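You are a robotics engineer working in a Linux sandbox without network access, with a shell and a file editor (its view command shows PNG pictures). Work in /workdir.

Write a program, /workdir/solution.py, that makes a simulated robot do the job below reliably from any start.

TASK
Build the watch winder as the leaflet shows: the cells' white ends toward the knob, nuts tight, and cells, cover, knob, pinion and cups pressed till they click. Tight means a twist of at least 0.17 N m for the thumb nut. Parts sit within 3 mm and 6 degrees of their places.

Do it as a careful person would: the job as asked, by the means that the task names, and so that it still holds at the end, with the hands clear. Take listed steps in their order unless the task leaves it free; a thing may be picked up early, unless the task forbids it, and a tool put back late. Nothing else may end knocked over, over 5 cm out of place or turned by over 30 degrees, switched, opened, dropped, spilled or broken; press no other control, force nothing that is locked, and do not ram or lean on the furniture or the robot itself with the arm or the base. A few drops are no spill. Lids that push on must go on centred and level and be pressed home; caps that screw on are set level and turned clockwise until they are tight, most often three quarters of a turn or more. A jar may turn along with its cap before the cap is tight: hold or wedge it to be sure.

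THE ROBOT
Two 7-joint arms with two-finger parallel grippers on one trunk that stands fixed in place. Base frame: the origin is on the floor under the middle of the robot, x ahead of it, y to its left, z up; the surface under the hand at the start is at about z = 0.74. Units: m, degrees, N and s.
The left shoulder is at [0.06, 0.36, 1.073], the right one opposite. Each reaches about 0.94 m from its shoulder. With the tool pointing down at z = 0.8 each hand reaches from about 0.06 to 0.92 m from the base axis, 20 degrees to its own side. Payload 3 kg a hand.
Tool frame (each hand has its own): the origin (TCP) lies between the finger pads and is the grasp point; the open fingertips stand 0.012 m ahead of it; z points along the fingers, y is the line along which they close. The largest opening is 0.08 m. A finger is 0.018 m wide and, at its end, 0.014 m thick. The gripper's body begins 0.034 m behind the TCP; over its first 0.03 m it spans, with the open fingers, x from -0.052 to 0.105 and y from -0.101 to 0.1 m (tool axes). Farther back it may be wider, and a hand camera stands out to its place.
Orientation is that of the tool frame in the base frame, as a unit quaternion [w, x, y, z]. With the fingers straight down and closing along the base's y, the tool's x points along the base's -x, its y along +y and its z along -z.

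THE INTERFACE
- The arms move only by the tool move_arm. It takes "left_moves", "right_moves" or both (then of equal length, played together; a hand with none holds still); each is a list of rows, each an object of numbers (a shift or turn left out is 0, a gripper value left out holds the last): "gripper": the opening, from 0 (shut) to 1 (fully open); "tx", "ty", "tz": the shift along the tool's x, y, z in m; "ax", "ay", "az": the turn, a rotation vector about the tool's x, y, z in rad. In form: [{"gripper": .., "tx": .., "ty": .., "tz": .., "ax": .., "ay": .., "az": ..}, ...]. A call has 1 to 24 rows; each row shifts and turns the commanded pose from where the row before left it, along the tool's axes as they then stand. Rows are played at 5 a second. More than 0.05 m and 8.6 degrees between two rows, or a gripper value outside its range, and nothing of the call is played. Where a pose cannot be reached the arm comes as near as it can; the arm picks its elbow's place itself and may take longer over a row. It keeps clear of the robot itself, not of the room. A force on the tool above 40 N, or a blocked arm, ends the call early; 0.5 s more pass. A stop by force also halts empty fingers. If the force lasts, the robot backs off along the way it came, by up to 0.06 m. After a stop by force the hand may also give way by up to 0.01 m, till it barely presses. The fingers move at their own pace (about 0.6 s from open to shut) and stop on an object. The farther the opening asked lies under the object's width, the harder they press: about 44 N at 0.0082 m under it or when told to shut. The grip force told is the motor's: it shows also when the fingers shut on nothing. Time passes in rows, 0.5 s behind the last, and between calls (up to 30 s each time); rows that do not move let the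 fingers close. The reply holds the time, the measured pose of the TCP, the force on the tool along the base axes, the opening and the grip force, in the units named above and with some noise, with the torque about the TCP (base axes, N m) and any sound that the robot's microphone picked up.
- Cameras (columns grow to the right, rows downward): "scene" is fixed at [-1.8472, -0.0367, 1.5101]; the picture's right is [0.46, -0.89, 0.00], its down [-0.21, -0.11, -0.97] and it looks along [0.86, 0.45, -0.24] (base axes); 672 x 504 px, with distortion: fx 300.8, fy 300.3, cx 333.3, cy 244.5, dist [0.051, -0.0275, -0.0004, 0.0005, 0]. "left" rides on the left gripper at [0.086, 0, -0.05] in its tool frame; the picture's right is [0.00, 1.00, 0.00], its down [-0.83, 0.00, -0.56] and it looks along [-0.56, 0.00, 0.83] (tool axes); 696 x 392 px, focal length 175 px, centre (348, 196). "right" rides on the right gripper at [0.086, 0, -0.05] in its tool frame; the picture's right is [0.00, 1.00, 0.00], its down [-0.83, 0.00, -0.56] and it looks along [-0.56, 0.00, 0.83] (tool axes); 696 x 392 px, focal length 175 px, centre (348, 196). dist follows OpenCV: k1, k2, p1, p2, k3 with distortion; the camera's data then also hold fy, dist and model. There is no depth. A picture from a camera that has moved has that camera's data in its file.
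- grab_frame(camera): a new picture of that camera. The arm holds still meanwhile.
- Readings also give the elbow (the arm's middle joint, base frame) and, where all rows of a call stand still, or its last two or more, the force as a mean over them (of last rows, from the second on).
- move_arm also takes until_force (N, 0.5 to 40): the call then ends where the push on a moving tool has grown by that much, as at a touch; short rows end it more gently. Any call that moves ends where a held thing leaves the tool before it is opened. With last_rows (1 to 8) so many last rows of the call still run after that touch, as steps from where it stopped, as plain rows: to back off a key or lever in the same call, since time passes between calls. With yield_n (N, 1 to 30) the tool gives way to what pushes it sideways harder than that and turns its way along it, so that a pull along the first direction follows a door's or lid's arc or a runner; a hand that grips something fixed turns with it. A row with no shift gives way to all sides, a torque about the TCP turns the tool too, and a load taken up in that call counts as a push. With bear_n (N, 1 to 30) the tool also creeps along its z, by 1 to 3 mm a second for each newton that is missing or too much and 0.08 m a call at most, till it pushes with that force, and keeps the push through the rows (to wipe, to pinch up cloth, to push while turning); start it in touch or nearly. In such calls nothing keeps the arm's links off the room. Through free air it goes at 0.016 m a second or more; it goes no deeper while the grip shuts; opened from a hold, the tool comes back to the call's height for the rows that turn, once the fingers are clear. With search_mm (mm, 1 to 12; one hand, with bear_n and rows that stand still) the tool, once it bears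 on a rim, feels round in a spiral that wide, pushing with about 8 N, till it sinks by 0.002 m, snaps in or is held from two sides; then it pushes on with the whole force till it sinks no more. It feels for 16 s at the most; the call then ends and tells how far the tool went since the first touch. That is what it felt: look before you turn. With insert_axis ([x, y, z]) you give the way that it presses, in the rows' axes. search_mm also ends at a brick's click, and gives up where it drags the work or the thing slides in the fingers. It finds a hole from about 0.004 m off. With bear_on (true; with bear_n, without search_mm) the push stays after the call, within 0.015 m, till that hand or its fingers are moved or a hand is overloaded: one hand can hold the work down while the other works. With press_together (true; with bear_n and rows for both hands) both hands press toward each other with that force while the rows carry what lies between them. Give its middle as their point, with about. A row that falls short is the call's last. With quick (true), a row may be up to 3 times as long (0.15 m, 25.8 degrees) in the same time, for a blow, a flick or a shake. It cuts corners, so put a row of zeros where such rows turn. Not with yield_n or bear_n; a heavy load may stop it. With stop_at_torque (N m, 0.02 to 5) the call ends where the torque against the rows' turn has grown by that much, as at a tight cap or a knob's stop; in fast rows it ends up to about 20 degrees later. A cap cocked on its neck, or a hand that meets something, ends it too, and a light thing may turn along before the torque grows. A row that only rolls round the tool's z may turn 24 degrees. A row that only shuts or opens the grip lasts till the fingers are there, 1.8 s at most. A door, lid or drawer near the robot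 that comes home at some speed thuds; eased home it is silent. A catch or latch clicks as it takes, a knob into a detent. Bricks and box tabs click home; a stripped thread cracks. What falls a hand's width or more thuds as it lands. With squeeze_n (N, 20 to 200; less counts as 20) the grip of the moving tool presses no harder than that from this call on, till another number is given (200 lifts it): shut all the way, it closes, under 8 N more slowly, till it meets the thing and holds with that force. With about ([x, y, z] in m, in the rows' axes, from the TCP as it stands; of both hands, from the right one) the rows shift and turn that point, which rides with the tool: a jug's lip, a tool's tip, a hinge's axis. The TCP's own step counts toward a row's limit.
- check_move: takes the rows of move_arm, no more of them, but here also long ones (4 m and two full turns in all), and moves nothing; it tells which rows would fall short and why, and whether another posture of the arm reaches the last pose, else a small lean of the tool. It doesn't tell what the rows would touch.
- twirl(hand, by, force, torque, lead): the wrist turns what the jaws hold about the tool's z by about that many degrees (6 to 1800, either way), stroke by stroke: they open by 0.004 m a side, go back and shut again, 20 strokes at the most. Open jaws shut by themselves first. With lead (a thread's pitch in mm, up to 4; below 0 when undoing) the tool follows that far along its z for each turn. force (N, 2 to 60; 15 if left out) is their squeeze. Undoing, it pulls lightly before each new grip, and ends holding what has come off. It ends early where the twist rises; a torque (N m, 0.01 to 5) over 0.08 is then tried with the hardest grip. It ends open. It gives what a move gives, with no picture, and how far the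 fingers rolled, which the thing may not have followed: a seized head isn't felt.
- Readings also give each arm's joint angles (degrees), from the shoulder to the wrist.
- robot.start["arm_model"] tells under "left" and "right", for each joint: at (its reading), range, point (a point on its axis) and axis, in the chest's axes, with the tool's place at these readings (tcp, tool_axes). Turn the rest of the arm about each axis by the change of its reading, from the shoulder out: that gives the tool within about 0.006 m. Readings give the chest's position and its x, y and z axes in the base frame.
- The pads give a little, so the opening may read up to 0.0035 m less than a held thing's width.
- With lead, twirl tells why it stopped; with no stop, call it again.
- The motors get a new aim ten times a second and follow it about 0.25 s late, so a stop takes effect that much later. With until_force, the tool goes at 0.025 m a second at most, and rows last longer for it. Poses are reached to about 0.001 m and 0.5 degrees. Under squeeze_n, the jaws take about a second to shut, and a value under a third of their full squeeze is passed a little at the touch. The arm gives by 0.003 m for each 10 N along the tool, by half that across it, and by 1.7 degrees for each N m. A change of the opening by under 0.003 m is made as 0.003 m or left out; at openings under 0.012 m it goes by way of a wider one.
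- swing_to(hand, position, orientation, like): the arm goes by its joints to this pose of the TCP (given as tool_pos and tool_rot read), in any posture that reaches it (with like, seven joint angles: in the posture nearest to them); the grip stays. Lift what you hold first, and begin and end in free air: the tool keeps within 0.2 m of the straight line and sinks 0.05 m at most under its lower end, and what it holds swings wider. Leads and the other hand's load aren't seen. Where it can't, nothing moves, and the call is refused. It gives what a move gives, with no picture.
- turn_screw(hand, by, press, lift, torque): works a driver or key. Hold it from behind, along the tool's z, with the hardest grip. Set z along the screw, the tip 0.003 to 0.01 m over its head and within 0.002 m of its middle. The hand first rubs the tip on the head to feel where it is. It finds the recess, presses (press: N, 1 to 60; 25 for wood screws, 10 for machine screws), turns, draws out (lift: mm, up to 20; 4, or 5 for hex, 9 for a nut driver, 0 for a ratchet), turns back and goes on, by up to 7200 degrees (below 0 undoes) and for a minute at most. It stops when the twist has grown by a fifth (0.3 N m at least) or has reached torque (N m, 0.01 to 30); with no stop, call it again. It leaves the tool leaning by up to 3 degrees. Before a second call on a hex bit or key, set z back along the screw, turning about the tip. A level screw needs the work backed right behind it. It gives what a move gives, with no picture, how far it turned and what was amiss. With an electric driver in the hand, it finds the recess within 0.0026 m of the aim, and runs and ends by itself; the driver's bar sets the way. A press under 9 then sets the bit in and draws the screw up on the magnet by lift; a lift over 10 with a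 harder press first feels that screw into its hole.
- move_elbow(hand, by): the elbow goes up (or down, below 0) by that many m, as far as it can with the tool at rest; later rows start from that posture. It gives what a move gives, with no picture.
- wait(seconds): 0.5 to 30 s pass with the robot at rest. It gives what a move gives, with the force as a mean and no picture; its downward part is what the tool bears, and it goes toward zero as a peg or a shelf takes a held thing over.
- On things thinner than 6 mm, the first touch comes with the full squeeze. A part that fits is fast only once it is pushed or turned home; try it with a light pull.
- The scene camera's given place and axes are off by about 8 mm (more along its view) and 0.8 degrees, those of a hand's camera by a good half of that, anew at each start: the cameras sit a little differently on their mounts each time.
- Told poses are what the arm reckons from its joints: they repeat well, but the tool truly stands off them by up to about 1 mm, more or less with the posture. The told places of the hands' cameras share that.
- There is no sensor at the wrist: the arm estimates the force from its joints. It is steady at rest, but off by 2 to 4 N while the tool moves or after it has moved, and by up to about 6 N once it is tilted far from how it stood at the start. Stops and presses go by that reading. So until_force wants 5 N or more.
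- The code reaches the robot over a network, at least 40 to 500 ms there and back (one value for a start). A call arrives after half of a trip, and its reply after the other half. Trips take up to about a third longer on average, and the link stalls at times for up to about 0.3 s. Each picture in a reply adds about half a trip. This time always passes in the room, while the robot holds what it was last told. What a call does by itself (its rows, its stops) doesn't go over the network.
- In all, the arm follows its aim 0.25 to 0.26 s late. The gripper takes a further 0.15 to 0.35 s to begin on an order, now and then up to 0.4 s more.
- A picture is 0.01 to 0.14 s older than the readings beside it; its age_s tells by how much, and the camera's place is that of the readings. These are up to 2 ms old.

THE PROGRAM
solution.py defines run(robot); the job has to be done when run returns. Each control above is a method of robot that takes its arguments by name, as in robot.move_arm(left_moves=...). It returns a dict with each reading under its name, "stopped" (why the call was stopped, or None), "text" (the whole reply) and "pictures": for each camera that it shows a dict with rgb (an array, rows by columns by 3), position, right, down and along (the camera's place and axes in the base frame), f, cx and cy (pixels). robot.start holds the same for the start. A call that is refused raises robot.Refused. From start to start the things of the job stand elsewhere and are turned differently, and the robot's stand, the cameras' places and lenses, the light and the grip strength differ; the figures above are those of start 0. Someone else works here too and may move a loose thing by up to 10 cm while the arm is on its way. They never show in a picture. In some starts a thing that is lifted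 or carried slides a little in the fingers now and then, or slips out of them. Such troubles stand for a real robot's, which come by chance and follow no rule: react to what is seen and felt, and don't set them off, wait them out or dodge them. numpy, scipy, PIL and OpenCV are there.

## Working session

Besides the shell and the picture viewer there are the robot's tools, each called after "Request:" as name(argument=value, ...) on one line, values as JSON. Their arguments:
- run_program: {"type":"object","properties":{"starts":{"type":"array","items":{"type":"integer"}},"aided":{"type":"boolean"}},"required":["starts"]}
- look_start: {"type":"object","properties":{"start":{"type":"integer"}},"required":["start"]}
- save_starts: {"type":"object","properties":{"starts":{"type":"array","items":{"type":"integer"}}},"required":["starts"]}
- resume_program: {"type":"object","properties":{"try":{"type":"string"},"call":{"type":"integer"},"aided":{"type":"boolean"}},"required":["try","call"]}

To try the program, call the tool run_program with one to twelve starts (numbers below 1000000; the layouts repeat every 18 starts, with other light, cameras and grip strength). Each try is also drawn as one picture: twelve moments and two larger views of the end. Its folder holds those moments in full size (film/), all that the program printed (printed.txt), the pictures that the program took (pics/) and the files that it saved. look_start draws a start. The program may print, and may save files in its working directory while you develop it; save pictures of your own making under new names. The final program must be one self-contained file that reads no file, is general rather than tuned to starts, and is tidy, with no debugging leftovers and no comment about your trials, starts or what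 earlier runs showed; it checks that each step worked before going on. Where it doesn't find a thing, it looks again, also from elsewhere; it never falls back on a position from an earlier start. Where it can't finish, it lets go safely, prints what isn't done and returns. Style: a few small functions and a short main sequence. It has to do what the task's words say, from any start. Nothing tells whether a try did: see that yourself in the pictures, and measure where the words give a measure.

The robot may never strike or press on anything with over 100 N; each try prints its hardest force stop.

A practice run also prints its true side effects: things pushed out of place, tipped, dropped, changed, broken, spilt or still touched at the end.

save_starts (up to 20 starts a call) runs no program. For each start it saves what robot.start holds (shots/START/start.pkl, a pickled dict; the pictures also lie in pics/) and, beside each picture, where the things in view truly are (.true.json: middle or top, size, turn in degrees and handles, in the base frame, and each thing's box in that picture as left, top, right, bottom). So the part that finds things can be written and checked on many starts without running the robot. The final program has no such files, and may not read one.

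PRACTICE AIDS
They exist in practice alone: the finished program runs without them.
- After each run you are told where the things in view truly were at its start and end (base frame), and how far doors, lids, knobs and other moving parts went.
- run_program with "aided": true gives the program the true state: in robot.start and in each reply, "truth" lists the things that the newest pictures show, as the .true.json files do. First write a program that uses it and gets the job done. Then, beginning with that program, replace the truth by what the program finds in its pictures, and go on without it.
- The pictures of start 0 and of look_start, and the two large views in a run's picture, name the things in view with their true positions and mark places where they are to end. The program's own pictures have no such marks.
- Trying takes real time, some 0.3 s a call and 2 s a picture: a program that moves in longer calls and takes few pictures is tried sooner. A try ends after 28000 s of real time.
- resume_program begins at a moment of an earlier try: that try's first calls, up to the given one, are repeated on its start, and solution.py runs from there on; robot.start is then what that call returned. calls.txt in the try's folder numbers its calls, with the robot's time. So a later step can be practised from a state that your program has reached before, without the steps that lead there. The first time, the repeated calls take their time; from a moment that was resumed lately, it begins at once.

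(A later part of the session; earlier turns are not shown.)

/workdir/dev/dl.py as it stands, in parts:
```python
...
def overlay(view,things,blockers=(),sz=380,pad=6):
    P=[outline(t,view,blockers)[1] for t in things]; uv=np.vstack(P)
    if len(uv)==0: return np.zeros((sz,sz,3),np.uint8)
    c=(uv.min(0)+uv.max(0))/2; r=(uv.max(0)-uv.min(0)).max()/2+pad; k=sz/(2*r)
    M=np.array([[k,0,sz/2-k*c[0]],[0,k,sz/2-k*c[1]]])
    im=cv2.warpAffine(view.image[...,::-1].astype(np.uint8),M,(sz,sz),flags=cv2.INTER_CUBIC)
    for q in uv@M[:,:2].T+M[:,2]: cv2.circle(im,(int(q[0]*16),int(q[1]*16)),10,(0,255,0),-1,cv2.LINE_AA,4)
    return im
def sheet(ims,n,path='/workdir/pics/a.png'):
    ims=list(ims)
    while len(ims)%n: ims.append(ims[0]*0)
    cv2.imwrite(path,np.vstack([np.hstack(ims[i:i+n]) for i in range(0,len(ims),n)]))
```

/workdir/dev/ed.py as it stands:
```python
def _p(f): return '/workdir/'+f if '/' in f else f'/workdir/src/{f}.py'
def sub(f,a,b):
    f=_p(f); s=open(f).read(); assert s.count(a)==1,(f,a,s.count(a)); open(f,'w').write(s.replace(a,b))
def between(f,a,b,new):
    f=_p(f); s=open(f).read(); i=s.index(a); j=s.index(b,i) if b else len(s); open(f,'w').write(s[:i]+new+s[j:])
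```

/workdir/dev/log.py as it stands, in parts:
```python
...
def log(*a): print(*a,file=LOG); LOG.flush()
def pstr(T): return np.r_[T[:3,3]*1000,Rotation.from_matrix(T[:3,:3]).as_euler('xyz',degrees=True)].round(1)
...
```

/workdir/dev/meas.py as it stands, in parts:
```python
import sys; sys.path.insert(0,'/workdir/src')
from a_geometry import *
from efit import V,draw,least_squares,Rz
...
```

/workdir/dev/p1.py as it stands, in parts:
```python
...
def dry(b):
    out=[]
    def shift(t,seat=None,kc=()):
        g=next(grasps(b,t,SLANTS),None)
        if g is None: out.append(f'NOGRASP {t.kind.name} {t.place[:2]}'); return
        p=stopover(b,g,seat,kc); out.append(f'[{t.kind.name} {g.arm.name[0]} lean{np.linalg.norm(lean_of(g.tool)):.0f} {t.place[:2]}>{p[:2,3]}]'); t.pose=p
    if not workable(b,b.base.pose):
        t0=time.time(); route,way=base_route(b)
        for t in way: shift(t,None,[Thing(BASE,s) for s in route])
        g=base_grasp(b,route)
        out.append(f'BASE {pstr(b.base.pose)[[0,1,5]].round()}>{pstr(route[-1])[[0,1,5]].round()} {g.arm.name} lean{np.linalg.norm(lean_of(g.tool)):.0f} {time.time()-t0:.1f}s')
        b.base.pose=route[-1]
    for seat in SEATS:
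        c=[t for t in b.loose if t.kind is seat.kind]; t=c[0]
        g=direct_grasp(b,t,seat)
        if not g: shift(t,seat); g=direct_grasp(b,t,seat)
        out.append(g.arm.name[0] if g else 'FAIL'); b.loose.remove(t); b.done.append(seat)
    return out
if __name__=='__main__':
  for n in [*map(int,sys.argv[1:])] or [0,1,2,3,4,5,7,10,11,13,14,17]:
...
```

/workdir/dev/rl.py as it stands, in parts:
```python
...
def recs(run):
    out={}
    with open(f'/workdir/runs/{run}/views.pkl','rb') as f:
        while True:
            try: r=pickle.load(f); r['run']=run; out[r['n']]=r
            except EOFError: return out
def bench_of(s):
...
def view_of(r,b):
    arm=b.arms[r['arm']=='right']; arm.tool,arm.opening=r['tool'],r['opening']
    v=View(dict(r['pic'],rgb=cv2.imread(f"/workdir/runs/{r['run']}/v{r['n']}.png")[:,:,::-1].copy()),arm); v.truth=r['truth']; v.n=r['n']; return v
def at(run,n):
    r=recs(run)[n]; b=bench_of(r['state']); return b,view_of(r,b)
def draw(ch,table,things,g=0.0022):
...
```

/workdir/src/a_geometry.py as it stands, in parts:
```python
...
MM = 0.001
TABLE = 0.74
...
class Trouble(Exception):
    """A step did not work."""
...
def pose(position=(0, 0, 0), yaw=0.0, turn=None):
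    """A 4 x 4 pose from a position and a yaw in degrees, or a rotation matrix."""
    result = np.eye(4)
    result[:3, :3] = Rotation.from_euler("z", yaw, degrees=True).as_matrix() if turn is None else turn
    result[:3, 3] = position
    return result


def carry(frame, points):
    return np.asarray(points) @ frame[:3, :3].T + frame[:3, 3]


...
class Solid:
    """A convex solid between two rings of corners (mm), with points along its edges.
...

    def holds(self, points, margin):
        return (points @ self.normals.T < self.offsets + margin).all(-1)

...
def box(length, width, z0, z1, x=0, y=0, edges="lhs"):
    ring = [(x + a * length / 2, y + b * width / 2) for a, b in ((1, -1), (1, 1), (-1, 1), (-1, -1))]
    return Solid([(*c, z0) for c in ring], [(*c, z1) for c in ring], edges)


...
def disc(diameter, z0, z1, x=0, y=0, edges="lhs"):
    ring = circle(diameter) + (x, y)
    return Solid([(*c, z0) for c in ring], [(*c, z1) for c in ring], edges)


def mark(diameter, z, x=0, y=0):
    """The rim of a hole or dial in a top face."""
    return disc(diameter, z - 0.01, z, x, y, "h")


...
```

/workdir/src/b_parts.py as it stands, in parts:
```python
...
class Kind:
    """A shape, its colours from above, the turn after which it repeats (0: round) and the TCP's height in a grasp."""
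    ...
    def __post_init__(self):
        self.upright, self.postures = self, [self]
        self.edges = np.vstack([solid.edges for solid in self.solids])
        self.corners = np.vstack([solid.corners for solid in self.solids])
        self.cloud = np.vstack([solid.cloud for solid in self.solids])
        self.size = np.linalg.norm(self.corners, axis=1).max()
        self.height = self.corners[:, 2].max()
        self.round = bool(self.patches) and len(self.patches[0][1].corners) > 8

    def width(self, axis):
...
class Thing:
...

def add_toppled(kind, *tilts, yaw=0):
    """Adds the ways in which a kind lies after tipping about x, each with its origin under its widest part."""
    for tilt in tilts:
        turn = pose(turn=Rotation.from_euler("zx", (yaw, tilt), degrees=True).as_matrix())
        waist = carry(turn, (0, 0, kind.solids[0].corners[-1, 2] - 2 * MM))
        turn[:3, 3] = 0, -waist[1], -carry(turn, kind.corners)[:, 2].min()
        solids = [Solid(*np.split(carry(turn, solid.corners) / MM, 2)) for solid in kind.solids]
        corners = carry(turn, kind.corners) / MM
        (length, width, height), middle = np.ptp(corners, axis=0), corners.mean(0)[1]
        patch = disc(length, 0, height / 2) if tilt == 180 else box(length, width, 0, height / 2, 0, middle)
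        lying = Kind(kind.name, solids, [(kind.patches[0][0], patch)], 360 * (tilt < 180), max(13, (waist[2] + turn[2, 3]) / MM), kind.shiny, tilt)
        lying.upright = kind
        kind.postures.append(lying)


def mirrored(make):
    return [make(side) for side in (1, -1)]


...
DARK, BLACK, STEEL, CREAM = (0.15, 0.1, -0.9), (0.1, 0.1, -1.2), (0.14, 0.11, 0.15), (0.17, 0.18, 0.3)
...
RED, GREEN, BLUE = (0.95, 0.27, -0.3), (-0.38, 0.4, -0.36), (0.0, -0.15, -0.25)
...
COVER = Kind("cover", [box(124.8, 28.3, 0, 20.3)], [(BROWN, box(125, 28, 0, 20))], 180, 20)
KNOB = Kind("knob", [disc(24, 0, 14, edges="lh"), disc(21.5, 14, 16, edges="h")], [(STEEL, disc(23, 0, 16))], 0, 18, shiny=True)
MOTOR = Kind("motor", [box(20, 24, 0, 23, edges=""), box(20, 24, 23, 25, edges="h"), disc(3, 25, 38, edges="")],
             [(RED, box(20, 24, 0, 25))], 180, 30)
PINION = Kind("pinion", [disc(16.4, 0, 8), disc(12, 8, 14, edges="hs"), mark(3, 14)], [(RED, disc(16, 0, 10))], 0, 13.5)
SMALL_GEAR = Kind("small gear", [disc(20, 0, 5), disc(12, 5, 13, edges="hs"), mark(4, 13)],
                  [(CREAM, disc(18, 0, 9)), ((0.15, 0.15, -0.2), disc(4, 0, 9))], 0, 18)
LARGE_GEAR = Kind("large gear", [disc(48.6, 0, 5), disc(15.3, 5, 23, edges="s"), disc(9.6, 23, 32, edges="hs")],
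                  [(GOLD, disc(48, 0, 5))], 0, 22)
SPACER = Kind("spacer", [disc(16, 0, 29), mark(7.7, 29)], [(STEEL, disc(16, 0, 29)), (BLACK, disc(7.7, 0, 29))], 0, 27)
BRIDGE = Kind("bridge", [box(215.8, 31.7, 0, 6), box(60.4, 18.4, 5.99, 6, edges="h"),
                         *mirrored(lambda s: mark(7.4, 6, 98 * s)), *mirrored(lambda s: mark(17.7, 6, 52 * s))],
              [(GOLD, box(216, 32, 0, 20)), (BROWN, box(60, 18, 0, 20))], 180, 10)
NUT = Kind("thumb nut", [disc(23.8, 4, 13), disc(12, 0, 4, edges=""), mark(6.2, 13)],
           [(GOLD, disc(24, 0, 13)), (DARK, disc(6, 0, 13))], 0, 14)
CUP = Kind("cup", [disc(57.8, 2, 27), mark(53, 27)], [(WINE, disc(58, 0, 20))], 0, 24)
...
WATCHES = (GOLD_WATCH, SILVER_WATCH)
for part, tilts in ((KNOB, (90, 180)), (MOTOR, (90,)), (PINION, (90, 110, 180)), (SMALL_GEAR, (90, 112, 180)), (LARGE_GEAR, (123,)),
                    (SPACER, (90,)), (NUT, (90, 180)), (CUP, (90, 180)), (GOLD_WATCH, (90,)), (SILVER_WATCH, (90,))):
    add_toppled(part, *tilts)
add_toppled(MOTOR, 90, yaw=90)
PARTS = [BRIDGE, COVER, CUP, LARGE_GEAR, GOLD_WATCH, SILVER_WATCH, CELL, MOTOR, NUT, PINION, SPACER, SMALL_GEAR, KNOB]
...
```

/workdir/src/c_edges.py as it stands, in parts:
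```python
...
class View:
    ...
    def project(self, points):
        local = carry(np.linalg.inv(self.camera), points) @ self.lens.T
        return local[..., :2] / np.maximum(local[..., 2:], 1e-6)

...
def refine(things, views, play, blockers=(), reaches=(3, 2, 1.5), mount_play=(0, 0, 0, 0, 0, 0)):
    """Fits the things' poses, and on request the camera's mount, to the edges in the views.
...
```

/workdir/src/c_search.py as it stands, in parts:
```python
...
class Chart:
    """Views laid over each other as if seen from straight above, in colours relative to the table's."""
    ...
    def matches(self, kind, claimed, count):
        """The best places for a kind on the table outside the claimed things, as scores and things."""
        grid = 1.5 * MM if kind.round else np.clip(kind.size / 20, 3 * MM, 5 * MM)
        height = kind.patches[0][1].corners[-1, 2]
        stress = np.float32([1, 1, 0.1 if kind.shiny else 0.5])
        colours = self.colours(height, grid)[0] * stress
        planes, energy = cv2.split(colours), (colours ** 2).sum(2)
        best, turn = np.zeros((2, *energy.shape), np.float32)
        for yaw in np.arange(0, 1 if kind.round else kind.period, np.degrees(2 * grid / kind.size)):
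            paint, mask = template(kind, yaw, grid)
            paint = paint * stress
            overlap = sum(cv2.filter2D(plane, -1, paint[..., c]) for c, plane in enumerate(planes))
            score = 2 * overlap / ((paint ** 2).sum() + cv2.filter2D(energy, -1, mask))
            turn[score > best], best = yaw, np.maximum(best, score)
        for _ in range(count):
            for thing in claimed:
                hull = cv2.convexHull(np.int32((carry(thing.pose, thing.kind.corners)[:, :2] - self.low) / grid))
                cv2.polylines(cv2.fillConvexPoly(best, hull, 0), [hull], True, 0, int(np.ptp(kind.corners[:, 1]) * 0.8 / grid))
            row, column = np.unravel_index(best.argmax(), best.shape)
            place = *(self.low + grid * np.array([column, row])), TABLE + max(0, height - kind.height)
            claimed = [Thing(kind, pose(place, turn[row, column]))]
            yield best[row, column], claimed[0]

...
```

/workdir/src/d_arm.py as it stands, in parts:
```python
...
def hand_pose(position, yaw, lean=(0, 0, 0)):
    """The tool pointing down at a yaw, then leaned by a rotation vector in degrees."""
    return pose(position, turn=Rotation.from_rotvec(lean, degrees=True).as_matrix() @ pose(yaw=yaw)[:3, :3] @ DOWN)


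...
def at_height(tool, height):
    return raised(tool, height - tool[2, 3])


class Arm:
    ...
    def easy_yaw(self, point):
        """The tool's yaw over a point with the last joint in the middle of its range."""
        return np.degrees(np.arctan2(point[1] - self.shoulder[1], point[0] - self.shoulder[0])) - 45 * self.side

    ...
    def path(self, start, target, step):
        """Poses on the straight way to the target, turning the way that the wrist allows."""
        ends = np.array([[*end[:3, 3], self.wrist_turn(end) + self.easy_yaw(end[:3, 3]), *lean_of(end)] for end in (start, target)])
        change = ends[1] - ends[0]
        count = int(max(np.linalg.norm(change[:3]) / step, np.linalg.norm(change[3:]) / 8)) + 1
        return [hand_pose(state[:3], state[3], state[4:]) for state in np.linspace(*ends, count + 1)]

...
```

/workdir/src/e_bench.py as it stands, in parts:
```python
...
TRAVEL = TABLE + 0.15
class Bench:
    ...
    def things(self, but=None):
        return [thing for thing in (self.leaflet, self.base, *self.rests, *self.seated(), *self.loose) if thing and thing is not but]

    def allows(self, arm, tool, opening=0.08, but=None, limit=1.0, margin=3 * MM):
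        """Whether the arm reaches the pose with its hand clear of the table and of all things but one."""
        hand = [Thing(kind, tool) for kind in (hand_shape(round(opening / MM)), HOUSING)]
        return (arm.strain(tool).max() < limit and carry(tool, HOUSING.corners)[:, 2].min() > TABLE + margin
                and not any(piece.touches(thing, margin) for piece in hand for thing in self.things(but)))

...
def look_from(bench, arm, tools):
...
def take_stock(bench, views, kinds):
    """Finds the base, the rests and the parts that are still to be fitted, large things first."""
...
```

```bash
cd /workdir && cut -c1-220 runs/027_start16/log.txt | tail -15; cat > dev/o8.py <<'E'
from rl import *
R=recs('027_start16'); b=bench_of(R[max(R)]['state']); V=[view_of(r,b) for r in R.values()]
print(len(V),pstr(b.leaflet.pose))
ch=Chart(V,b.table,[b.leaflet])
take_stock(b,V,(BRIDGE,COVER,CUP))
cv2.imwrite('/workdir/pics/a.png',draw(Chart(V),b.table,b.things()))
print(pstr(b.base.pose))
E
cd dev && python3 o8.py
```

```text
    #27 36.1 r 1 [ 349.7 -549.3 1049.8] yaw -0.1 lean 0.1 j [-15, -37, -18, 155, -12, 61, -23] F [0, 0, -1] w 80.1 g 0.2 
    #28 39.4 l 10 [709.3 469.3 929.3] yaw 0.2 lean 0.1 j [-6, 28, -4, 101, 2, 51, -11] F [-1, 0, -1] w 80.1 g 0.0 
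    #29 look left
    #30 42.3 l 7 [708.3 191.  930. ] yaw -0.2 lean 0.1 j [13, 30, 2, 98, -1, 52, 15] F [0, 0, 0] w 80.1 g 0.0 
    #31 look left
    #32 45.3 l 8 [820.5 468.1 929.2] yaw -0.2 lean 0.1 j [-7, 50, -2, 63, 2, 67, -9] F [0, 1, 0] w 80.1 g 0.0 
    #33 look left
 stock [ 509.2 -116.5  740.     0.     0.    91.5] 4 of 19 bridge[374. -54.] cover[510. 289.] cup[ 437. -444.] cup[ 310. -309.]
    #34 58.0 l 18 [318.2  85.7 890.3] yaw -136.5 lean 0.4 j [18, -10, 31, 160, 10, 28, -97] F [1, 1, 0] w 80.1 g 0.1 
    #35 look left
    #36 61.1 l 12 [317.7  87.5 889.8] yaw -46.7 lean 0.3 j [8, -11, 42, 160, 16, 29, -11] F [0, 1, 0] w 80.1 g 0.1 
    #37 look left
    #38 64.2 l 12 [317.3  87.1 890. ] yaw 43.3 lean 0.2 j [-7, -15, 59, 160, 26, 30, 72] F [0, 1, -1] w 80.1 g 0.1 
    #39 look left
 mount left [-1.2 -2.1 -4.   0.3 -0.2 -0.3]
17 [711.76 -34.5  740.     0.     0.    -3.96]
[ 509.17 -116.45  740.      0.      0.     91.47]
```

View /workdir/pics/a.png

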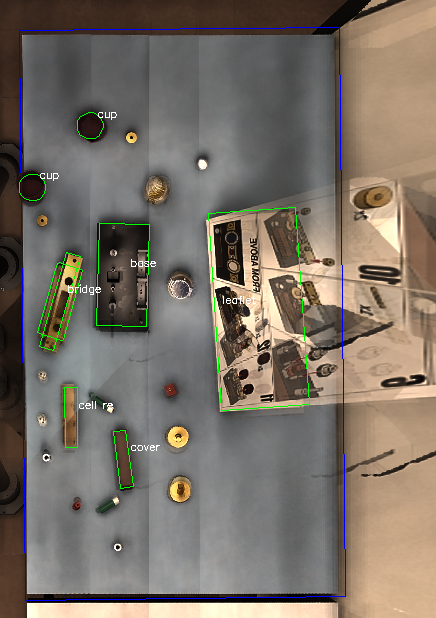

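```bash
cd /workdir/dev && python3 - <<'E'
from ed import *
between('e_bench','''    yaw, lean = arm.easy_yaw(bench.base.place) + 45''','''    for reaches in ((10, 6, 4)''','''    yaw, lean = arm.easy_yaw(bench.base.place) + 45 * arm.side, 20 * np.cross((0, 0, 1), outward)
    plans = [[at_height(hand_pose(arm.shoulder + outward * (stretch - back - more), yaw + turn, lean * leaned), TRAVEL)
              for more, turn, leaned in ((0, -90, 0), (0, 0, 0), (0, 90, 0), (0.08, 0, 0), (0.05, 0, 1))]
             for back in np.arange(0, 0.3, 0.02)]
    views = look_from(bench, arm, max(plans, key=lambda tools: sum(bench.allows(arm, tool, margin=15 * MM) for tool in tools)))
    if len(views) < 3:
        raise Trouble(f"the {arm.name} camera gets too few views of the base")
''')
E
grep -h DOWN ../runs/027_*/log.txt | head -3; for d in ../runs/027_*; do echo $d; grep -E 'mount|^  !|thud|left the tool|straighten' $d/log.txt | cut -c1-200; done
cat > o9.py <<'E'
from rl import *
import ast
ITEMS=[]
for d in sorted(glob.glob('/workdir/runs/027_*')):
    run=os.path.basename(d)
    for l in open(d+'/log.txt'):
        if l.startswith('DOWN'):
            k,n,p,t=l[5:].split(' | ',3); ITEMS.append((run,k,int(n),np.array(ast.literal_eval(p)),ast.literal_eval(t)))
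if __name__=='__main__':
    ims=[]; last=None; c=0
    for run,k,n,p,t in ITEMS:
        c=c+1 if last==(run,k) and n-ln<8 else 0; last=(run,k); ln=n
        if c!=1: continue
        b,v=at(run,n); uv=v.project(p+(0,0,0.01)); r=60; sz=170; s=sz/(2*r)
        im=cv2.warpAffine(v.image[...,::-1].astype(np.uint8),np.array([[s,0,sz/2-s*uv[0]],[0,s,sz/2-s*uv[1]]]),(sz,sz),flags=cv2.INTER_CUBIC)
        cv2.putText(im,f"{run[9:]} {n} {k[:7]} {t and t['tilt']}",(2,12),0,0.4,(0,255,255)); ims.append((k,im))
    sheet([i for k,i in sorted(ims,key=lambda x:x[0])],7)
E
python3 o9.py
```

```text
DOWN knob | 76 | [0.7243924953052605, -0.3026080250407181, 0.74] | []
DOWN knob | 79 | [0.7243924953052605, -0.3026080250407181, 0.74] | []
DOWN knob | 83 | [0.7243924953052605, -0.3026080250407181, 0.74] | []
../runs/027_start1
 mount left [-5.4  0.   4.1  0.7  0.5  0.6]
 mount right [ 4.1  2.6  2.3 -0.  -0.   0. ]
ENDSTATE (346, {'done': 0, 'surveys': 1, 'mounts': [[[0.9999047, -0.0110076, 0.0083317, -0.0053539], [0.0111086, 0.9998641, -0.0121793, 2.2e-06], [-0.0081965, 0.0122707, 0.9998911, 0.0040827], [0.0, 0
../runs/027_start15
 mount left [-0.4 -2.3 -6.7 -0.4  0.2  0. ]
 mount right [ 2.2 -1.7 -3.  -0.3 -0.2  0.1]
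  !approach: the knob is not where it was
  straighten left
  straighten left
  straighten left
  straighten left
  straighten left
  straighten right
  !set_down: the place for the thumb nut is taken
  straighten left
    #438 682.7 r 11 [ 400.1 -471.1  930.2] yaw 0.2 lean 14.9 j [-119, 47, 103, 148, -49, 74, 22] F [2, 0, 0] w 79.8 g 0.0 head pan, tilt: [-3.0, 50.5] | heard: thud, thud, thud, thud
ENDSTATE (449, {'done': 0, 'surveys': 1, 'mounts': [[[0.9999939, -0.0003651, 0.0034847, -0.0004199], [0.0003401, 0.9999743, 0.0071651, -0.0022625], [-0.0034873, -0.0071639, 0.9999683, -0.0066873], [0.
../runs/027_start16
 mount left [-1.2 -2.1 -4.   0.3 -0.2 -0.3]
../runs/027_start17
 mount left [-3.7 -2.   7.3  0.2  0.1 -0.4]
 mount right [  0.5   0.6 -12.   -0.2  -0.3   0.3]
  straighten left
  straighten right
  straighten right
  !set_down: the place for the thumb nut is taken
  straighten left
    #434 623.1 r 11 [ 400.3 -469.6  929. ] yaw 0.1 lean 14.8 j [107, 21, -121, 152, 17, 55, -30] F [-1, 0, -1] w 80.1 g 0.1 heard: thud, thud
ENDSTATE (445, {'done': 0, 'surveys': 1, 'mounts': [[[0.9999753, 0.0067103, 0.0020858, -0.0037143], [-0.0067025, 0.9999707, -0.0037058, -0.0019503], [-0.0021106, 0.0036917, 0.999991, 0.0073084], [0.0,
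../runs/027_start2
 mount left [-5.8  2.1  1.5  0.   0.7  0.1]
 mount right [-1.7  2.8  6.5  0.2 -0.3  0.9]
  straighten right
  straighten left
    #192 301.3 r 14 [754.1  44.8 843.5] yaw 138.9 lean 27.4 j [50, 56, -24, 81, 29, 21, -123] F [0, 1, 0] w 0.0 g 32.2 stopped in row 8 (right hand): the held thing left the tool; the commanded pose i
  !set_down: the large gear slipped out of the fingers
  straighten left
  straighten left
  straighten left
ENDSTATE (383, {'done': 0, 'surveys': 1, 'mounts': [[[0.9999233, -0.0012188, 0.0123287, -0.0058087], [0.0012266, 0.999999, -0.0006296, 0.0020954], [-0.0123279, 0.0006447, 0.9999238, 0.0014676], [0.0, 
../runs/027_start5
 mount left [-3.9  2.9 -2.4 -0.  -0.3  0.4]
 mount right [ 3.1  2.4 -7.3  0.   0.2  0.2]
  straighten left
  straighten right
  straighten left
ENDSTATE (420, {'done': 0, 'surveys': 1, 'mounts': [[[0.9999628, -0.0071802, -0.0047839, -0.0039155], [0.007183, 0.999974, 0.0005676, 0.0028975], [0.0047797, -0.0006019, 0.9999884, -0.0023879], [0.0, 
```

View /workdir/pics/a.png

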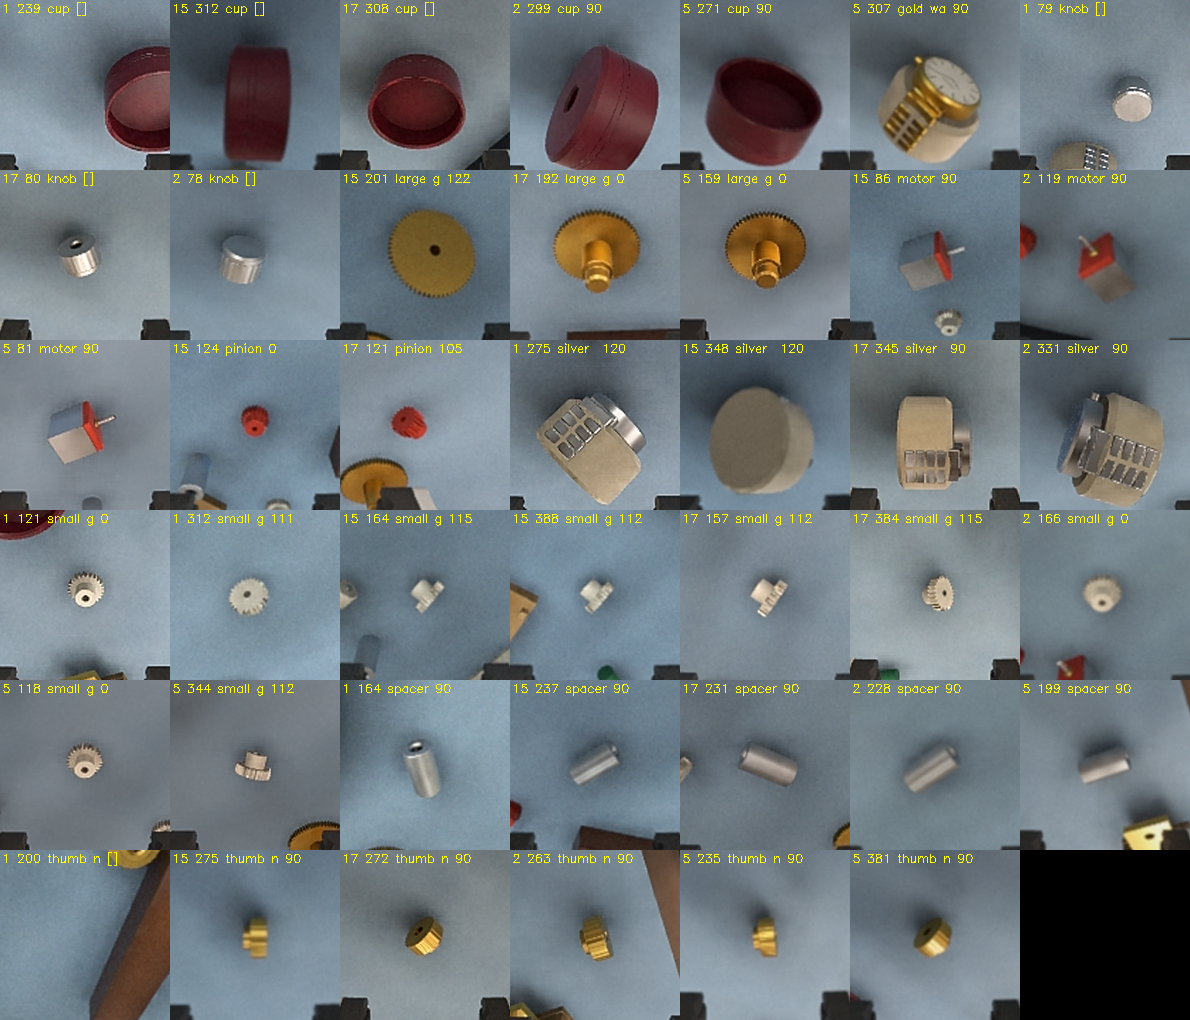

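```bash
cd /workdir/dev && cat > o10.py <<'E'
from o9 import *
def rate(thing,views,blockers):
    middle=carry(thing.pose,thing.kind.corners.mean(0)); out=[]
    for kind in thing.kind.upright.postures:
        best=(-1,None)
        for yaw in range(0,1 if kind.round else kind.period,20):
            trial=Thing(kind,pose((*middle[:2],TABLE),yaw)@pose(-kind.corners.mean(0)*(1,1,0)))
            a=refine([trial],views,(4,4,0,0,0,0 if kind.round else 10),blockers,(6,3,2,1.5))
            if a>best[0]: best=(a,trial)
        out.append(best)
    return out
G=[]; last=None
for it in ITEMS:
    run,k,n,p,t=it
    if last==(run,k) and n-G[-1][-1][2]<8: G[-1].append(it)
    else: G.append([it])
    last=(run,k)
if __name__=='__main__':
  ims=[]
  for g in sorted(G,key=lambda g:g[0][1]):
    run,k,n,p,t=g[min(1,len(g)-1)]; R=recs(run); b=bench_of(R[n]['state']); V=[view_of(R[x[2]],b) for x in g[:2]]
    th=Thing(KD[k],pose(p)); t0=time.time()
    if not t:
        ch=Chart(V,b.table,[b.leaflet],p[:2]-0.08,p[:2]+0.08); th=max((m for kind in KD[k].postures for m in ch.matches(kind,[],1)),key=lambda m:m[0])[1]
    r=rate(th,V[-1:],[]); r2=rate(th,V,[])
    print(run[9:],n,k,t and t['tilt'],' '.join(f'{x.kind.tilt}:{a:.2f}' for a,x in r),'|',' '.join(f'{x.kind.tilt}:{a:.2f}' for a,x in r2),f'{time.time()-t0:.1f}s')
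    a,x=max(r2,key=lambda m:m[0]); im=overlay(V[-1],[x],sz=170); cv2.putText(im,f"{run[9:]} {k[:7]} {x.kind.tilt} {a:.2f}",(2,12),0,0.4,(0,255,255)); ims.append(im)
  sheet(ims,7)
E
python3 o10.py
```

```text
1 239 cup [] 0:0.75 90:0.48 180:0.87 | 0:0.78 90:0.28 180:0.87 1.0s
15 312 cup [] 0:0.09 90:0.21 180:0.07 | 0:0.04 90:0.26 180:0.03 1.1s
17 308 cup [] 0:0.86 90:0.36 180:0.55 | 0:0.82 90:0.29 180:0.68 1.1s
2 299 cup 90 0:0.11 90:0.30 180:0.17 | 0:0.13 90:0.32 180:0.18 0.7s
5 271 cup 90 0:0.21 90:0.84 180:0.25 | 0:0.18 90:0.80 180:0.25 0.7s
5 307 gold watch 90 0:0.21 90:0.31 | 0:0.26 90:0.30 0.8s
1 79 knob [] 0:0.88 90:0.69 180:0.33 | 0:0.76 90:0.57 180:0.66 0.7s
17 80 knob [] 0:0.35 90:0.78 180:0.31 | 0:0.31 90:0.76 180:0.33 0.7s
2 78 knob [] 0:0.41 90:0.68 180:0.38 | 0:0.25 90:0.55 180:0.21 0.7s
15 201 large gear 122 0:0.26 123:0.83 | 0:0.26 123:0.83 0.5s
17 192 large gear 0 0:0.85 123:0.34 | 0:0.83 123:0.36 0.5s
5 159 large gear 0 0:0.87 123:0.35 | 0:0.82 123:0.37 0.4s
15 86 motor 90 0:0.84 90:0.36 90:0.29 | 0:0.78 90:0.37 90:0.31 1.2s
2 119 motor 90 0:0.36 90:0.33 90:0.30 | 0:0.48 90:0.30 90:0.27 1.2s
5 81 motor 90 0:0.57 90:0.37 90:0.32 | 0:0.92 90:0.36 90:0.30 1.4s
15 124 pinion 0 0:0.86 90:0.62 110:0.79 180:0.58 | 0:0.84 90:0.62 110:0.74 180:0.69 0.9s
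17 121 pinion 105 0:0.26 90:0.44 110:0.73 180:0.18 | 0:0.13 90:0.20 110:0.36 180:0.09 0.8s
1 275 silver watch 120 0:0.26 90:0.28 | 0:0.25 90:0.29 0.7s
15 348 silver watch 120 0:0.07 90:0.19 | 0:0.16 90:0.22 0.5s
17 345 silver watch 90 0:0.32 90:0.44 | 0:0.34 90:0.43 0.5s
2 331 silver watch 90 0:0.23 90:0.29 | 0:0.24 90:0.32 0.5s
1 121 small gear 0 0:0.90 90:0.54 112:0.68 180:0.51 | 0:0.91 90:0.61 112:0.68 180:0.55 0.5s
1 312 small gear 111 0:0.38 90:0.65 112:0.70 180:0.53 | 0:0.42 90:0.68 112:0.77 180:0.59 0.5s
15 164 small gear 115 0:0.47 90:0.55 112:0.86 180:0.39 | 0:0.43 90:0.54 112:0.84 180:0.35 0.5s
15 388 small gear 112 0:0.41 90:0.51 112:0.92 180:0.41 | 0:0.42 90:0.60 112:0.80 180:0.43 0.6s
17 157 small gear 112 0:0.46 90:0.57 112:0.92 180:0.31 | 0:0.41 90:0.59 112:0.85 180:0.32 0.7s
17 384 small gear 115 0:0.52 90:0.67 112:0.92 180:0.61 | 0:0.54 90:0.60 112:0.85 180:0.58 0.5s
2 166 small gear 0 0:0.72 90:0.49 112:0.61 180:0.46 | 0:0.63 90:0.50 112:0.66 180:0.71 0.7s
5 118 small gear 0 0:0.93 90:0.68 112:0.75 180:0.55 | 0:0.90 90:0.59 112:0.64 180:0.59 0.8s
5 344 small gear 112 0:0.49 90:0.66 112:0.70 180:0.44 | 0:0.47 90:0.60 112:0.78 180:0.38 0.8s
1 164 spacer 90 0:0.24 90:0.63 | 0:0.33 90:0.64 0.4s
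15 237 spacer 90 0:0.13 90:0.38 | 0:0.21 90:0.57 0.4s
17 231 spacer 90 0:0.20 90:0.49 | 0:0.17 90:0.63 0.4s
2 228 spacer 90 0:0.18 90:0.42 | 0:0.15 90:0.48 0.4s
5 199 spacer 90 0:0.09 90:0.24 | 0:0.12 90:0.54 0.4s
1 200 thumb nut [] 0:0.76 90:0.45 180:0.55 | 0:0.64 90:0.47 180:0.62 0.6s
15 275 thumb nut 90 0:0.41 90:0.86 180:0.25 | 0:0.37 90:0.87 180:0.27 0.5s
17 272 thumb nut 90 0:0.49 90:0.93 180:0.44 | 0:0.43 90:0.88 180:0.42 0.4s
2 263 thumb nut 90 0:0.37 90:0.79 180:0.32 | 0:0.40 90:0.79 180:0.28 0.4s
5 235 thumb nut 90 0:0.42 90:0.74 180:0.28 | 0:0.37 90:0.82 180:0.31 0.3s
5 381 thumb nut 90 0:0.34 90:0.82 180:0.27 | 0:0.38 90:0.74 180:0.34 0.3s
```

View /workdir/pics/a.png

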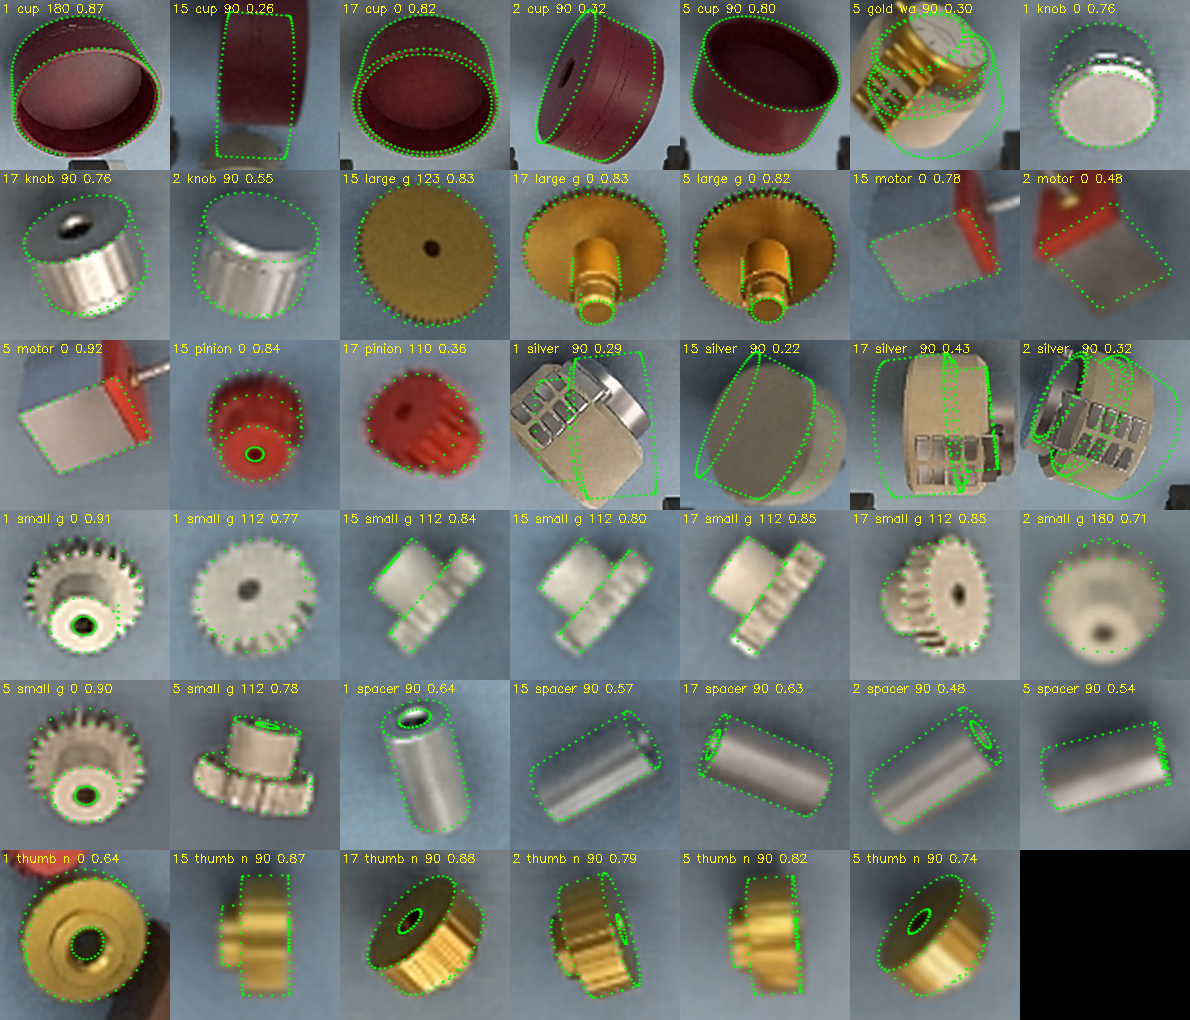

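```bash
cd /workdir && for d in runs/02[45]_*; do grep -B2 -A1 -E 'left the tool' $d/log.txt | grep -vE '^--' | sed -E 's/ j \[[^]]*\]//; s/; the commanded.*(heard.*)/ \1/; s/; the commanded.*//' | cut -c1-170 | sed "s|^|${d:9} |"; done
```

```text
start10     #214 405.0 l 4 [501.3 -96.  920.8] yaw -86.6 lean 0.3 F [2, 0, 0] w 27.3 g 42.4 
start10  set_down cover [630. 275. 740.   0.   0. -60.]
start10     #215 408.1 l 10 [631.9 274.6 890.5] yaw -60.1 lean 0.3 F [0, -1, -1] w 0.0 g 30.0 heard: thud | stopped in row 10 (left hand): the held thing left the tool
start10   !set_down: the cover slipped out of the fingers
start11     #502 746.8 r 1 [ 377.1 -544.5  754. ] yaw 14.9 lean 0.0 F [0, -1, -1] w 34.0 g 0.1 
start11     #503 748.2 r 1{'squeeze_n': 200} [ 377.  -544.6  754. ] yaw 14.9 lean 0.0 F [0, -1, -1] w 22.9 g 32.3 
start11     #504 749.9 r 3 [ 376.7 -544.3  773.6] yaw 14.9 lean 0.0 F [0, 0, 0] w 0.0 g 24.9 stopped in row 3 (right hand): the held thing left the tool
start11   !fit: the thumb nut slipped out of the fingers
start11     #848 1317.3 r 1{'squeeze_n': 200} [ 690.6 -505.3  763.9] yaw 29.7 lean 0.4 F [-1, -1, 1] w 56.6 g 32.7 
start11     #849 1318.7 r 3 [ 690.7 -506.   784.4] yaw 29.7 lean 0.4 F [-1, -1, -1] w 56.6 g 32.5 
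start11     #850 1320.2 r 3 [ 690.8 -505.5  889.9] yaw 29.5 lean 0.4 F [0, -2, 0] w 23.3 g 0.0 stopped in row 3 (right hand): the held thing left the tool
start11   !fit: the cup slipped out of the fingers
start14     #283 406.4 l 3 [820.8 310.5 773.5] yaw -45.0 lean 0.1 F [0, -1, 0] w 13.8 g 41.0 head pan, tilt: [-3.7, 39.4] | stops so far: 3, the hardest at 40 N
start14     #284 407.7 l 3 [821.3 311.7 890.2] yaw -45.0 lean 0.1 F [0, -1, -3] w 13.8 g 40.7 head pan, tilt: [-3.7, 39.4] | stops so far: 3, the hardest at 40 N
start14     #285 409.2 l 8 [778.  164.  890.8] yaw -65.3 lean 0.3 F [-1, 1, -1] w 0.0 g 30.6 head pan, tilt: [-3.7, 39.4] | heard: thud | stops so far: 3, the hardest at 40 N | s
start14   !fit: the pinion slipped out of the fingers
start14     #515 704.7 l 1{'squeeze_n': 200} [795.3 184.  761.5] yaw -74.9 lean 0.3 F [-2, 0, 0] w 15.0 g 41.2 head pan, tilt: [-3.7, 39.4] | stops so far: 3, the hardest at 40 N
start14     #516 706.0 l 3 [795.4 184.4 781.9] yaw -74.9 lean 0.3 F [-2, -2, 1] w 15.0 g 41.4 head pan, tilt: [-3.7, 39.4] | stops so far: 3, the hardest at 40 N
start14     #517 707.4 l 3 [795.5 184.7 889.8] yaw -74.9 lean 0.3 F [-2, 0, -1] w 0.0 g 29.2 head pan, tilt: [-3.7, 39.4] | stops so far: 3, the hardest at 40 N | stopped in row 
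start14   !fit: the large gear slipped out of the fingers
start14     #648 895.8 l 1{'squeeze_n': 200} [578.5 479.2 767. ] yaw -30.4 lean 0.3 F [-2, 0, -1] w 15.0 g 41.0 head pan, tilt: [-3.7, 39.4] | stops so far: 3, the hardest at 40 
start14     #649 897.1 l 3 [578.5 479.  786.7] yaw -30.4 lean 0.3 F [0, 2, 0] w 15.0 g 40.7 head pan, tilt: [-3.7, 39.4] | stops so far: 3, the hardest at 40 N
start14     #650 898.4 l 3 [577.9 479.2 889.8] yaw -30.4 lean 0.3 F [-2, -1, 0] w 0.0 g 31.4 head pan, tilt: [-3.7, 39.4] | heard: thud | stops so far: 3, the hardest at 40 N | s
start14   !fit: the spacer slipped out of the fingers
start8     #190 296.5 l 1 [396.1 297.2 769.9] yaw -134.0 lean 0.1 F [2, -1, 0] w 34.3 g 0.1 stops so far: 1, the hardest at 53 N
start8     #191 297.7 l 1{'squeeze_n': 200} [396.  297.5 769.9] yaw -134.0 lean 0.1 F [2, -1, 1] w 23.2 g 31.2 stops so far: 1, the hardest at 53 N
start8     #192 299.2 l 3 [395.6 297.6 790.1] yaw -134.0 lean 0.1 F [0, 1, 0] w 0.0 g 22.4 stops so far: 1, the hardest at 53 N | stopped in row 3 (left hand): the held thing le
start8   !fit: the motor slipped out of the fingers
start8     #336 484.9 l 3 [729.5 331.2 778.3] yaw -44.7 lean 0.1 F [2, 0, 0] w 10.9 g 31.5 stops so far: 1, the hardest at 53 N
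start8     #337 486.2 l 3 [729.2 331.4 889.5] yaw -44.6 lean 0.1 F [2, 0, -1] w 10.9 g 31.1 stops so far: 1, the hardest at 53 N
start8     #338 487.7 l 12 [678.7 171.2 891.1] yaw -62.7 lean 0.0 F [1, 2, 1] w 0.0 g 23.8 heard: thud | stops so far: 1, the hardest at 53 N | stopped in row 5 (left hand): the
start8   !fit: the small gear slipped out of the fingers
```

```bash
cd /workdir/dev && python3 - <<'E'
from ed import *
sub('b_parts','''        self.round = bool(self.patches) and len(self.patches[0][1].corners) > 8
''','''        self.middle = (self.corners.min(0) + self.corners.max(0)) / 2
        self.round = bool(self.patches) and len(self.patches[0][1].corners) > 8 and self.tilt % 180 == 0
''')
between('b_parts','def add_toppled','def mirrored','''def add_toppled(kind, *tilts, yaw=0):
    """Adds the ways in which a kind lies after tipping about x, each with its origin under its widest part."""
    for tilt in tilts:
        turn = pose(turn=Rotation.from_euler("zx", (yaw, tilt), degrees=True).as_matrix())
        waist = carry(turn, (0, 0, kind.solids[0].corners[-1, 2] - 2 * MM))
        turn[:3, 3] = 0, -waist[1], -carry(turn, kind.corners)[:, 2].min()
        lying = Kind(kind.name, [solid.moved(turn) for solid in kind.solids], [(colour, solid.moved(turn)) for colour, solid in kind.patches],
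                     360 * (tilt < 180), max(13, (waist[2] + turn[2, 3]) / MM), kind.shiny, tilt)
        lying.upright = kind
        kind.postures.append(lying)


''')
sub('a_geometry','''    def holds(self, points, margin):''','''    def moved(self, frame):
        return Solid(*np.split(carry(frame, self.corners) / MM, 2))

    def holds(self, points, margin):''')
sub('b_parts','''             [(RED, box(20, 24, 0, 25))], 180, 30)''','''             [(STEEL, box(20, 24, 0, 25)), (RED, box(20, 24, 22, 25))], 180, 30)''')
sub('b_parts','((0.15, 0.15, -0.2), disc(4, 0, 9))','((0.15, 0.15, -0.2), mark(4, 13))')
sub('b_parts','(BLACK, disc(7.7, 0, 29))','(BLACK, mark(7.7, 29))')
sub('b_parts','(DARK, disc(6, 0, 13))','(DARK, mark(6, 13))')
between('b_parts','for part, tilts in','add_toppled(MOTOR, 90, yaw','''for part, tilts in ((KNOB, (90, 180)), (MOTOR, (90,)), (PINION, (103, 180)), (SMALL_GEAR, (112, 180)), (LARGE_GEAR, (123,)),
                    (SPACER, (90,)), (NUT, (90, 180)), (CUP, (90,))):
    add_toppled(part, *tilts)
''')
sub('c_search','''        height = kind.patches[0][1].corners[-1, 2]
''','''        height = kind.middle[2] if kind.tilt else kind.patches[0][1].corners[-1, 2]
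''')
E
cat > o10.py <<'E'
from o9 import *
def resemblance(ch,thing):
    overlap=energy=1e-9; kind=thing.kind; stress=np.float32([1,1,0.1 if kind.shiny else 0.5])
    for view,layer in zip(ch.views,ch.layers):
        paint=np.zeros_like(layer)
        for colour,solid in [*((kind.patches[0][0],s) for s in kind.solids),*kind.patches[1:]]:
            cv2.fillConvexPoly(paint,cv2.convexHull(np.int32(view.project(carry(thing.pose,solid.corners))*16)),(*colour,1),shift=4)
        m=(cv2.dilate(paint[...,3],np.ones((9,9)))*layer[...,3])>0
        c=layer[m][:,:3]/layer[m][:,3:]*stress; p=paint[m][:,:3]*stress; w=layer[m][:,3:]
        overlap+=2*(c*p*w).sum(); energy+=((c*c+p*p)*w).sum()
    return overlap/energy
def rate(thing,views,blockers,ch):
    middle=carry(thing.pose,thing.kind.middle); out=[]
    for kind in thing.kind.upright.postures:
        best=(-1,None)
        for yaw in range(0,1 if kind.round else kind.period,20):
            trial=Thing(kind,pose((*middle[:2],TABLE),yaw)@pose(-kind.middle*(1,1,0)))
            a=refine([trial],views,(4,4,0,0,0,0 if kind.round else 10),blockers,(8,5,3,2,1.5)); r=resemblance(ch,trial)
            if a*r>best[0]: best=(a*r,trial,a,r)
        out.append(best)
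    return out
G=[]; last=None
for it in ITEMS:
    run,k,n,p,t=it
    if last==(run,k) and n-G[-1][-1][2]<8: G[-1].append(it)
    else: G.append([it])
    last=(run,k)
if __name__=='__main__':
  ims=[]
  for g in sorted(G,key=lambda g:g[0][1]):
    run,k,n,p,t=g[min(1,len(g)-1)]
    if 'watch' in k: continue
    R=recs(run); b=bench_of(R[n]['state']); V=[view_of(R[x[2]],b) for x in g[:2]]
    t0=time.time()
    ch=Chart(V,b.table,[b.leaflet],p[:2]-0.06,p[:2]+0.06); ms=[m for kind in KD[k].postures for m in ch.matches(kind,[],1)]; th=max(ms,key=lambda m:m[0])[1]
    r2=rate(th,V,[],ch)
    print(run[9:],n,k,t and t['tilt'],' '.join(f'{m[0]:.2f}' for m in ms),'off',((carry(th.pose,th.kind.middle)-p)[:2]*1000).round(),'|',' '.join(f'{x.kind.tilt}:{a:.2f}*{r:.2f}' for _,x,a,r in r2),f'{time.time()-t0:.1f}s')
    a,x,_,_=max(r2,key=lambda m:m[0]); im=overlay(V[-1],[x],sz=150); cv2.putText(im,f"{run[9:]} {k[:7]} {x.kind.tilt} {a:.2f}",(2,12),0,0.4,(0,255,255)); ims.append(im)
  sheet(ims,8)
E
python3 o10.py
```

```text
1 239 cup [] 0.74 0.67 off [-21.  43.] | 0:0.78*0.87 90:0.36*0.72 1.2s
15 312 cup [] 0.81 0.72 off [9. 5.] | 0:0.09*0.80 90:0.65*0.91 1.1s
17 308 cup [] 0.85 0.62 off [15.  6.] | 0:0.82*0.90 90:0.30*0.75 1.4s
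2 299 cup 90 0.86 0.72 off [7. 9.] | 0:0.15*0.86 90:0.36*0.90 1.2s
5 271 cup 90 0.83 0.66 off [6. 5.] | 0:0.21*0.76 90:0.80*0.83 1.1s
1 79 knob [] 0.96 0.89 0.94 off [-5. 18.] | 0:0.76*0.66 90:0.51*0.71 180:0.67*0.66 0.9s
17 80 knob [] 0.83 0.83 0.83 off [5. 1.] | 0:0.37*0.53 90:0.77*0.52 180:0.33*0.58 0.8s
2 78 knob [] 0.88 0.86 0.89 off [12.  0.] | 0:0.33*0.48 90:0.54*0.45 180:0.31*0.45 0.8s
15 201 large gear 122 0.91 0.81 off [0. 3.] | 0:0.26*0.93 123:0.83*0.95 0.9s
17 192 large gear 0 0.93 0.86 off [0. 0.] | 0:0.82*0.90 123:0.34*0.86 1.0s
5 159 large gear 0 0.94 0.86 off [0. 0.] | 0:0.82*0.89 123:0.35*0.85 0.9s
15 86 motor 90 0.61 0.70 0.71 off [ 5. -5.] | 0:0.78*0.48 90:0.62*0.80 90:0.56*0.81 2.3s
2 119 motor 90 0.79 0.54 0.58 off [-9.  6.] | 0:0.36*0.59 90:0.29*0.80 90:0.23*0.78 2.4s
5 81 motor 90 0.57 0.70 0.72 off [ 5. -5.] | 0:0.91*0.43 90:0.61*0.77 90:0.53*0.79 2.1s
15 124 pinion 0 0.86 0.88 0.85 off [-4. -0.] | 0:0.85*0.88 103:0.65*0.88 180:0.67*0.87 0.8s
17 121 pinion 105 0.85 0.88 0.85 off [-60. -29.] | 0:0.30*0.49 103:0.44*0.54 180:0.25*0.52 0.9s
1 121 small gear 0 0.65 0.57 0.67 off [0. 2.] | 0:0.91*0.55 112:0.65*0.51 180:0.25*0.31 0.8s
1 312 small gear 111 0.80 0.81 0.79 off [-1. -3.] | 0:0.44*0.77 112:0.80*0.83 180:0.58*0.82 0.8s
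15 164 small gear 115 0.81 0.84 0.81 off [-2.  0.] | 0:0.37*0.66 112:0.84*0.85 180:0.35*0.69 0.8s
15 388 small gear 112 0.73 0.71 0.72 off [0. 0.] | 0:0.44*0.54 112:0.81*0.74 180:0.45*0.55 0.8s
17 157 small gear 112 0.74 0.75 0.75 off [ 1. -1.] | 0:0.42*0.54 112:0.86*0.76 180:0.33*0.58 0.8s
17 384 small gear 115 0.65 0.57 0.66 off [-1.  3.] | 0:0.46*0.52 112:0.87*0.58 180:0.62*0.50 0.8s
2 166 small gear 0 0.82 0.85 0.81 off [-1.  0.] | 0:0.63*0.86 112:0.64*0.88 180:0.71*0.85 0.8s
5 118 small gear 0 0.78 0.80 0.78 off [-1.  1.] | 0:0.91*0.75 112:0.62*0.68 180:0.52*0.72 0.8s
5 344 small gear 112 0.72 0.75 0.72 off [ 0. -2.] | 0:0.46*0.56 112:0.78*0.72 180:0.40*0.57 0.8s
1 164 spacer 90 0.30 0.63 off [ 2. -4.] | 0:0.35*0.27 90:0.67*0.41 0.9s
15 237 spacer 90 0.30 0.26 off [ -9. -58.] | 0:0.32*0.15 90:0.25*0.14 0.8s
17 231 spacer 90 0.35 0.64 off [-44. -33.] | 0:0.22*0.42 90:0.44*0.52 0.9s
2 228 spacer 90 0.29 0.65 off [ 2. -3.] | 0:0.12*0.38 90:0.50*0.37 0.8s
5 199 spacer 90 0.46 0.39 off [-27.  58.] | 0:0.28*0.26 90:0.24*0.28 0.7s
1 200 thumb nut [] 0.81 0.69 0.76 off [-9. 59.] | 0:0.64*0.83 90:0.47*0.78 180:0.64*0.82 0.8s
15 275 thumb nut 90 0.72 0.88 0.74 off [1. 0.] | 0:0.39*0.59 90:0.88*0.85 180:0.29*0.53 0.8s
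17 272 thumb nut 90 0.79 0.81 0.80 off [ 0. -2.] | 0:0.42*0.67 90:0.88*0.77 180:0.43*0.67 0.9s
2 263 thumb nut 90 0.70 0.88 0.73 off [1. 2.] | 0:0.41*0.61 90:0.76*0.82 180:0.38*0.63 0.9s
5 235 thumb nut 90 0.69 0.87 0.71 off [1. 0.] | 0:0.40*0.57 90:0.81*0.82 180:0.31*0.59 0.9s
5 381 thumb nut 90 0.75 0.81 0.77 off [2. 1.] | 0:0.33*0.66 90:0.74*0.75 180:0.41*0.68 0.8s
```

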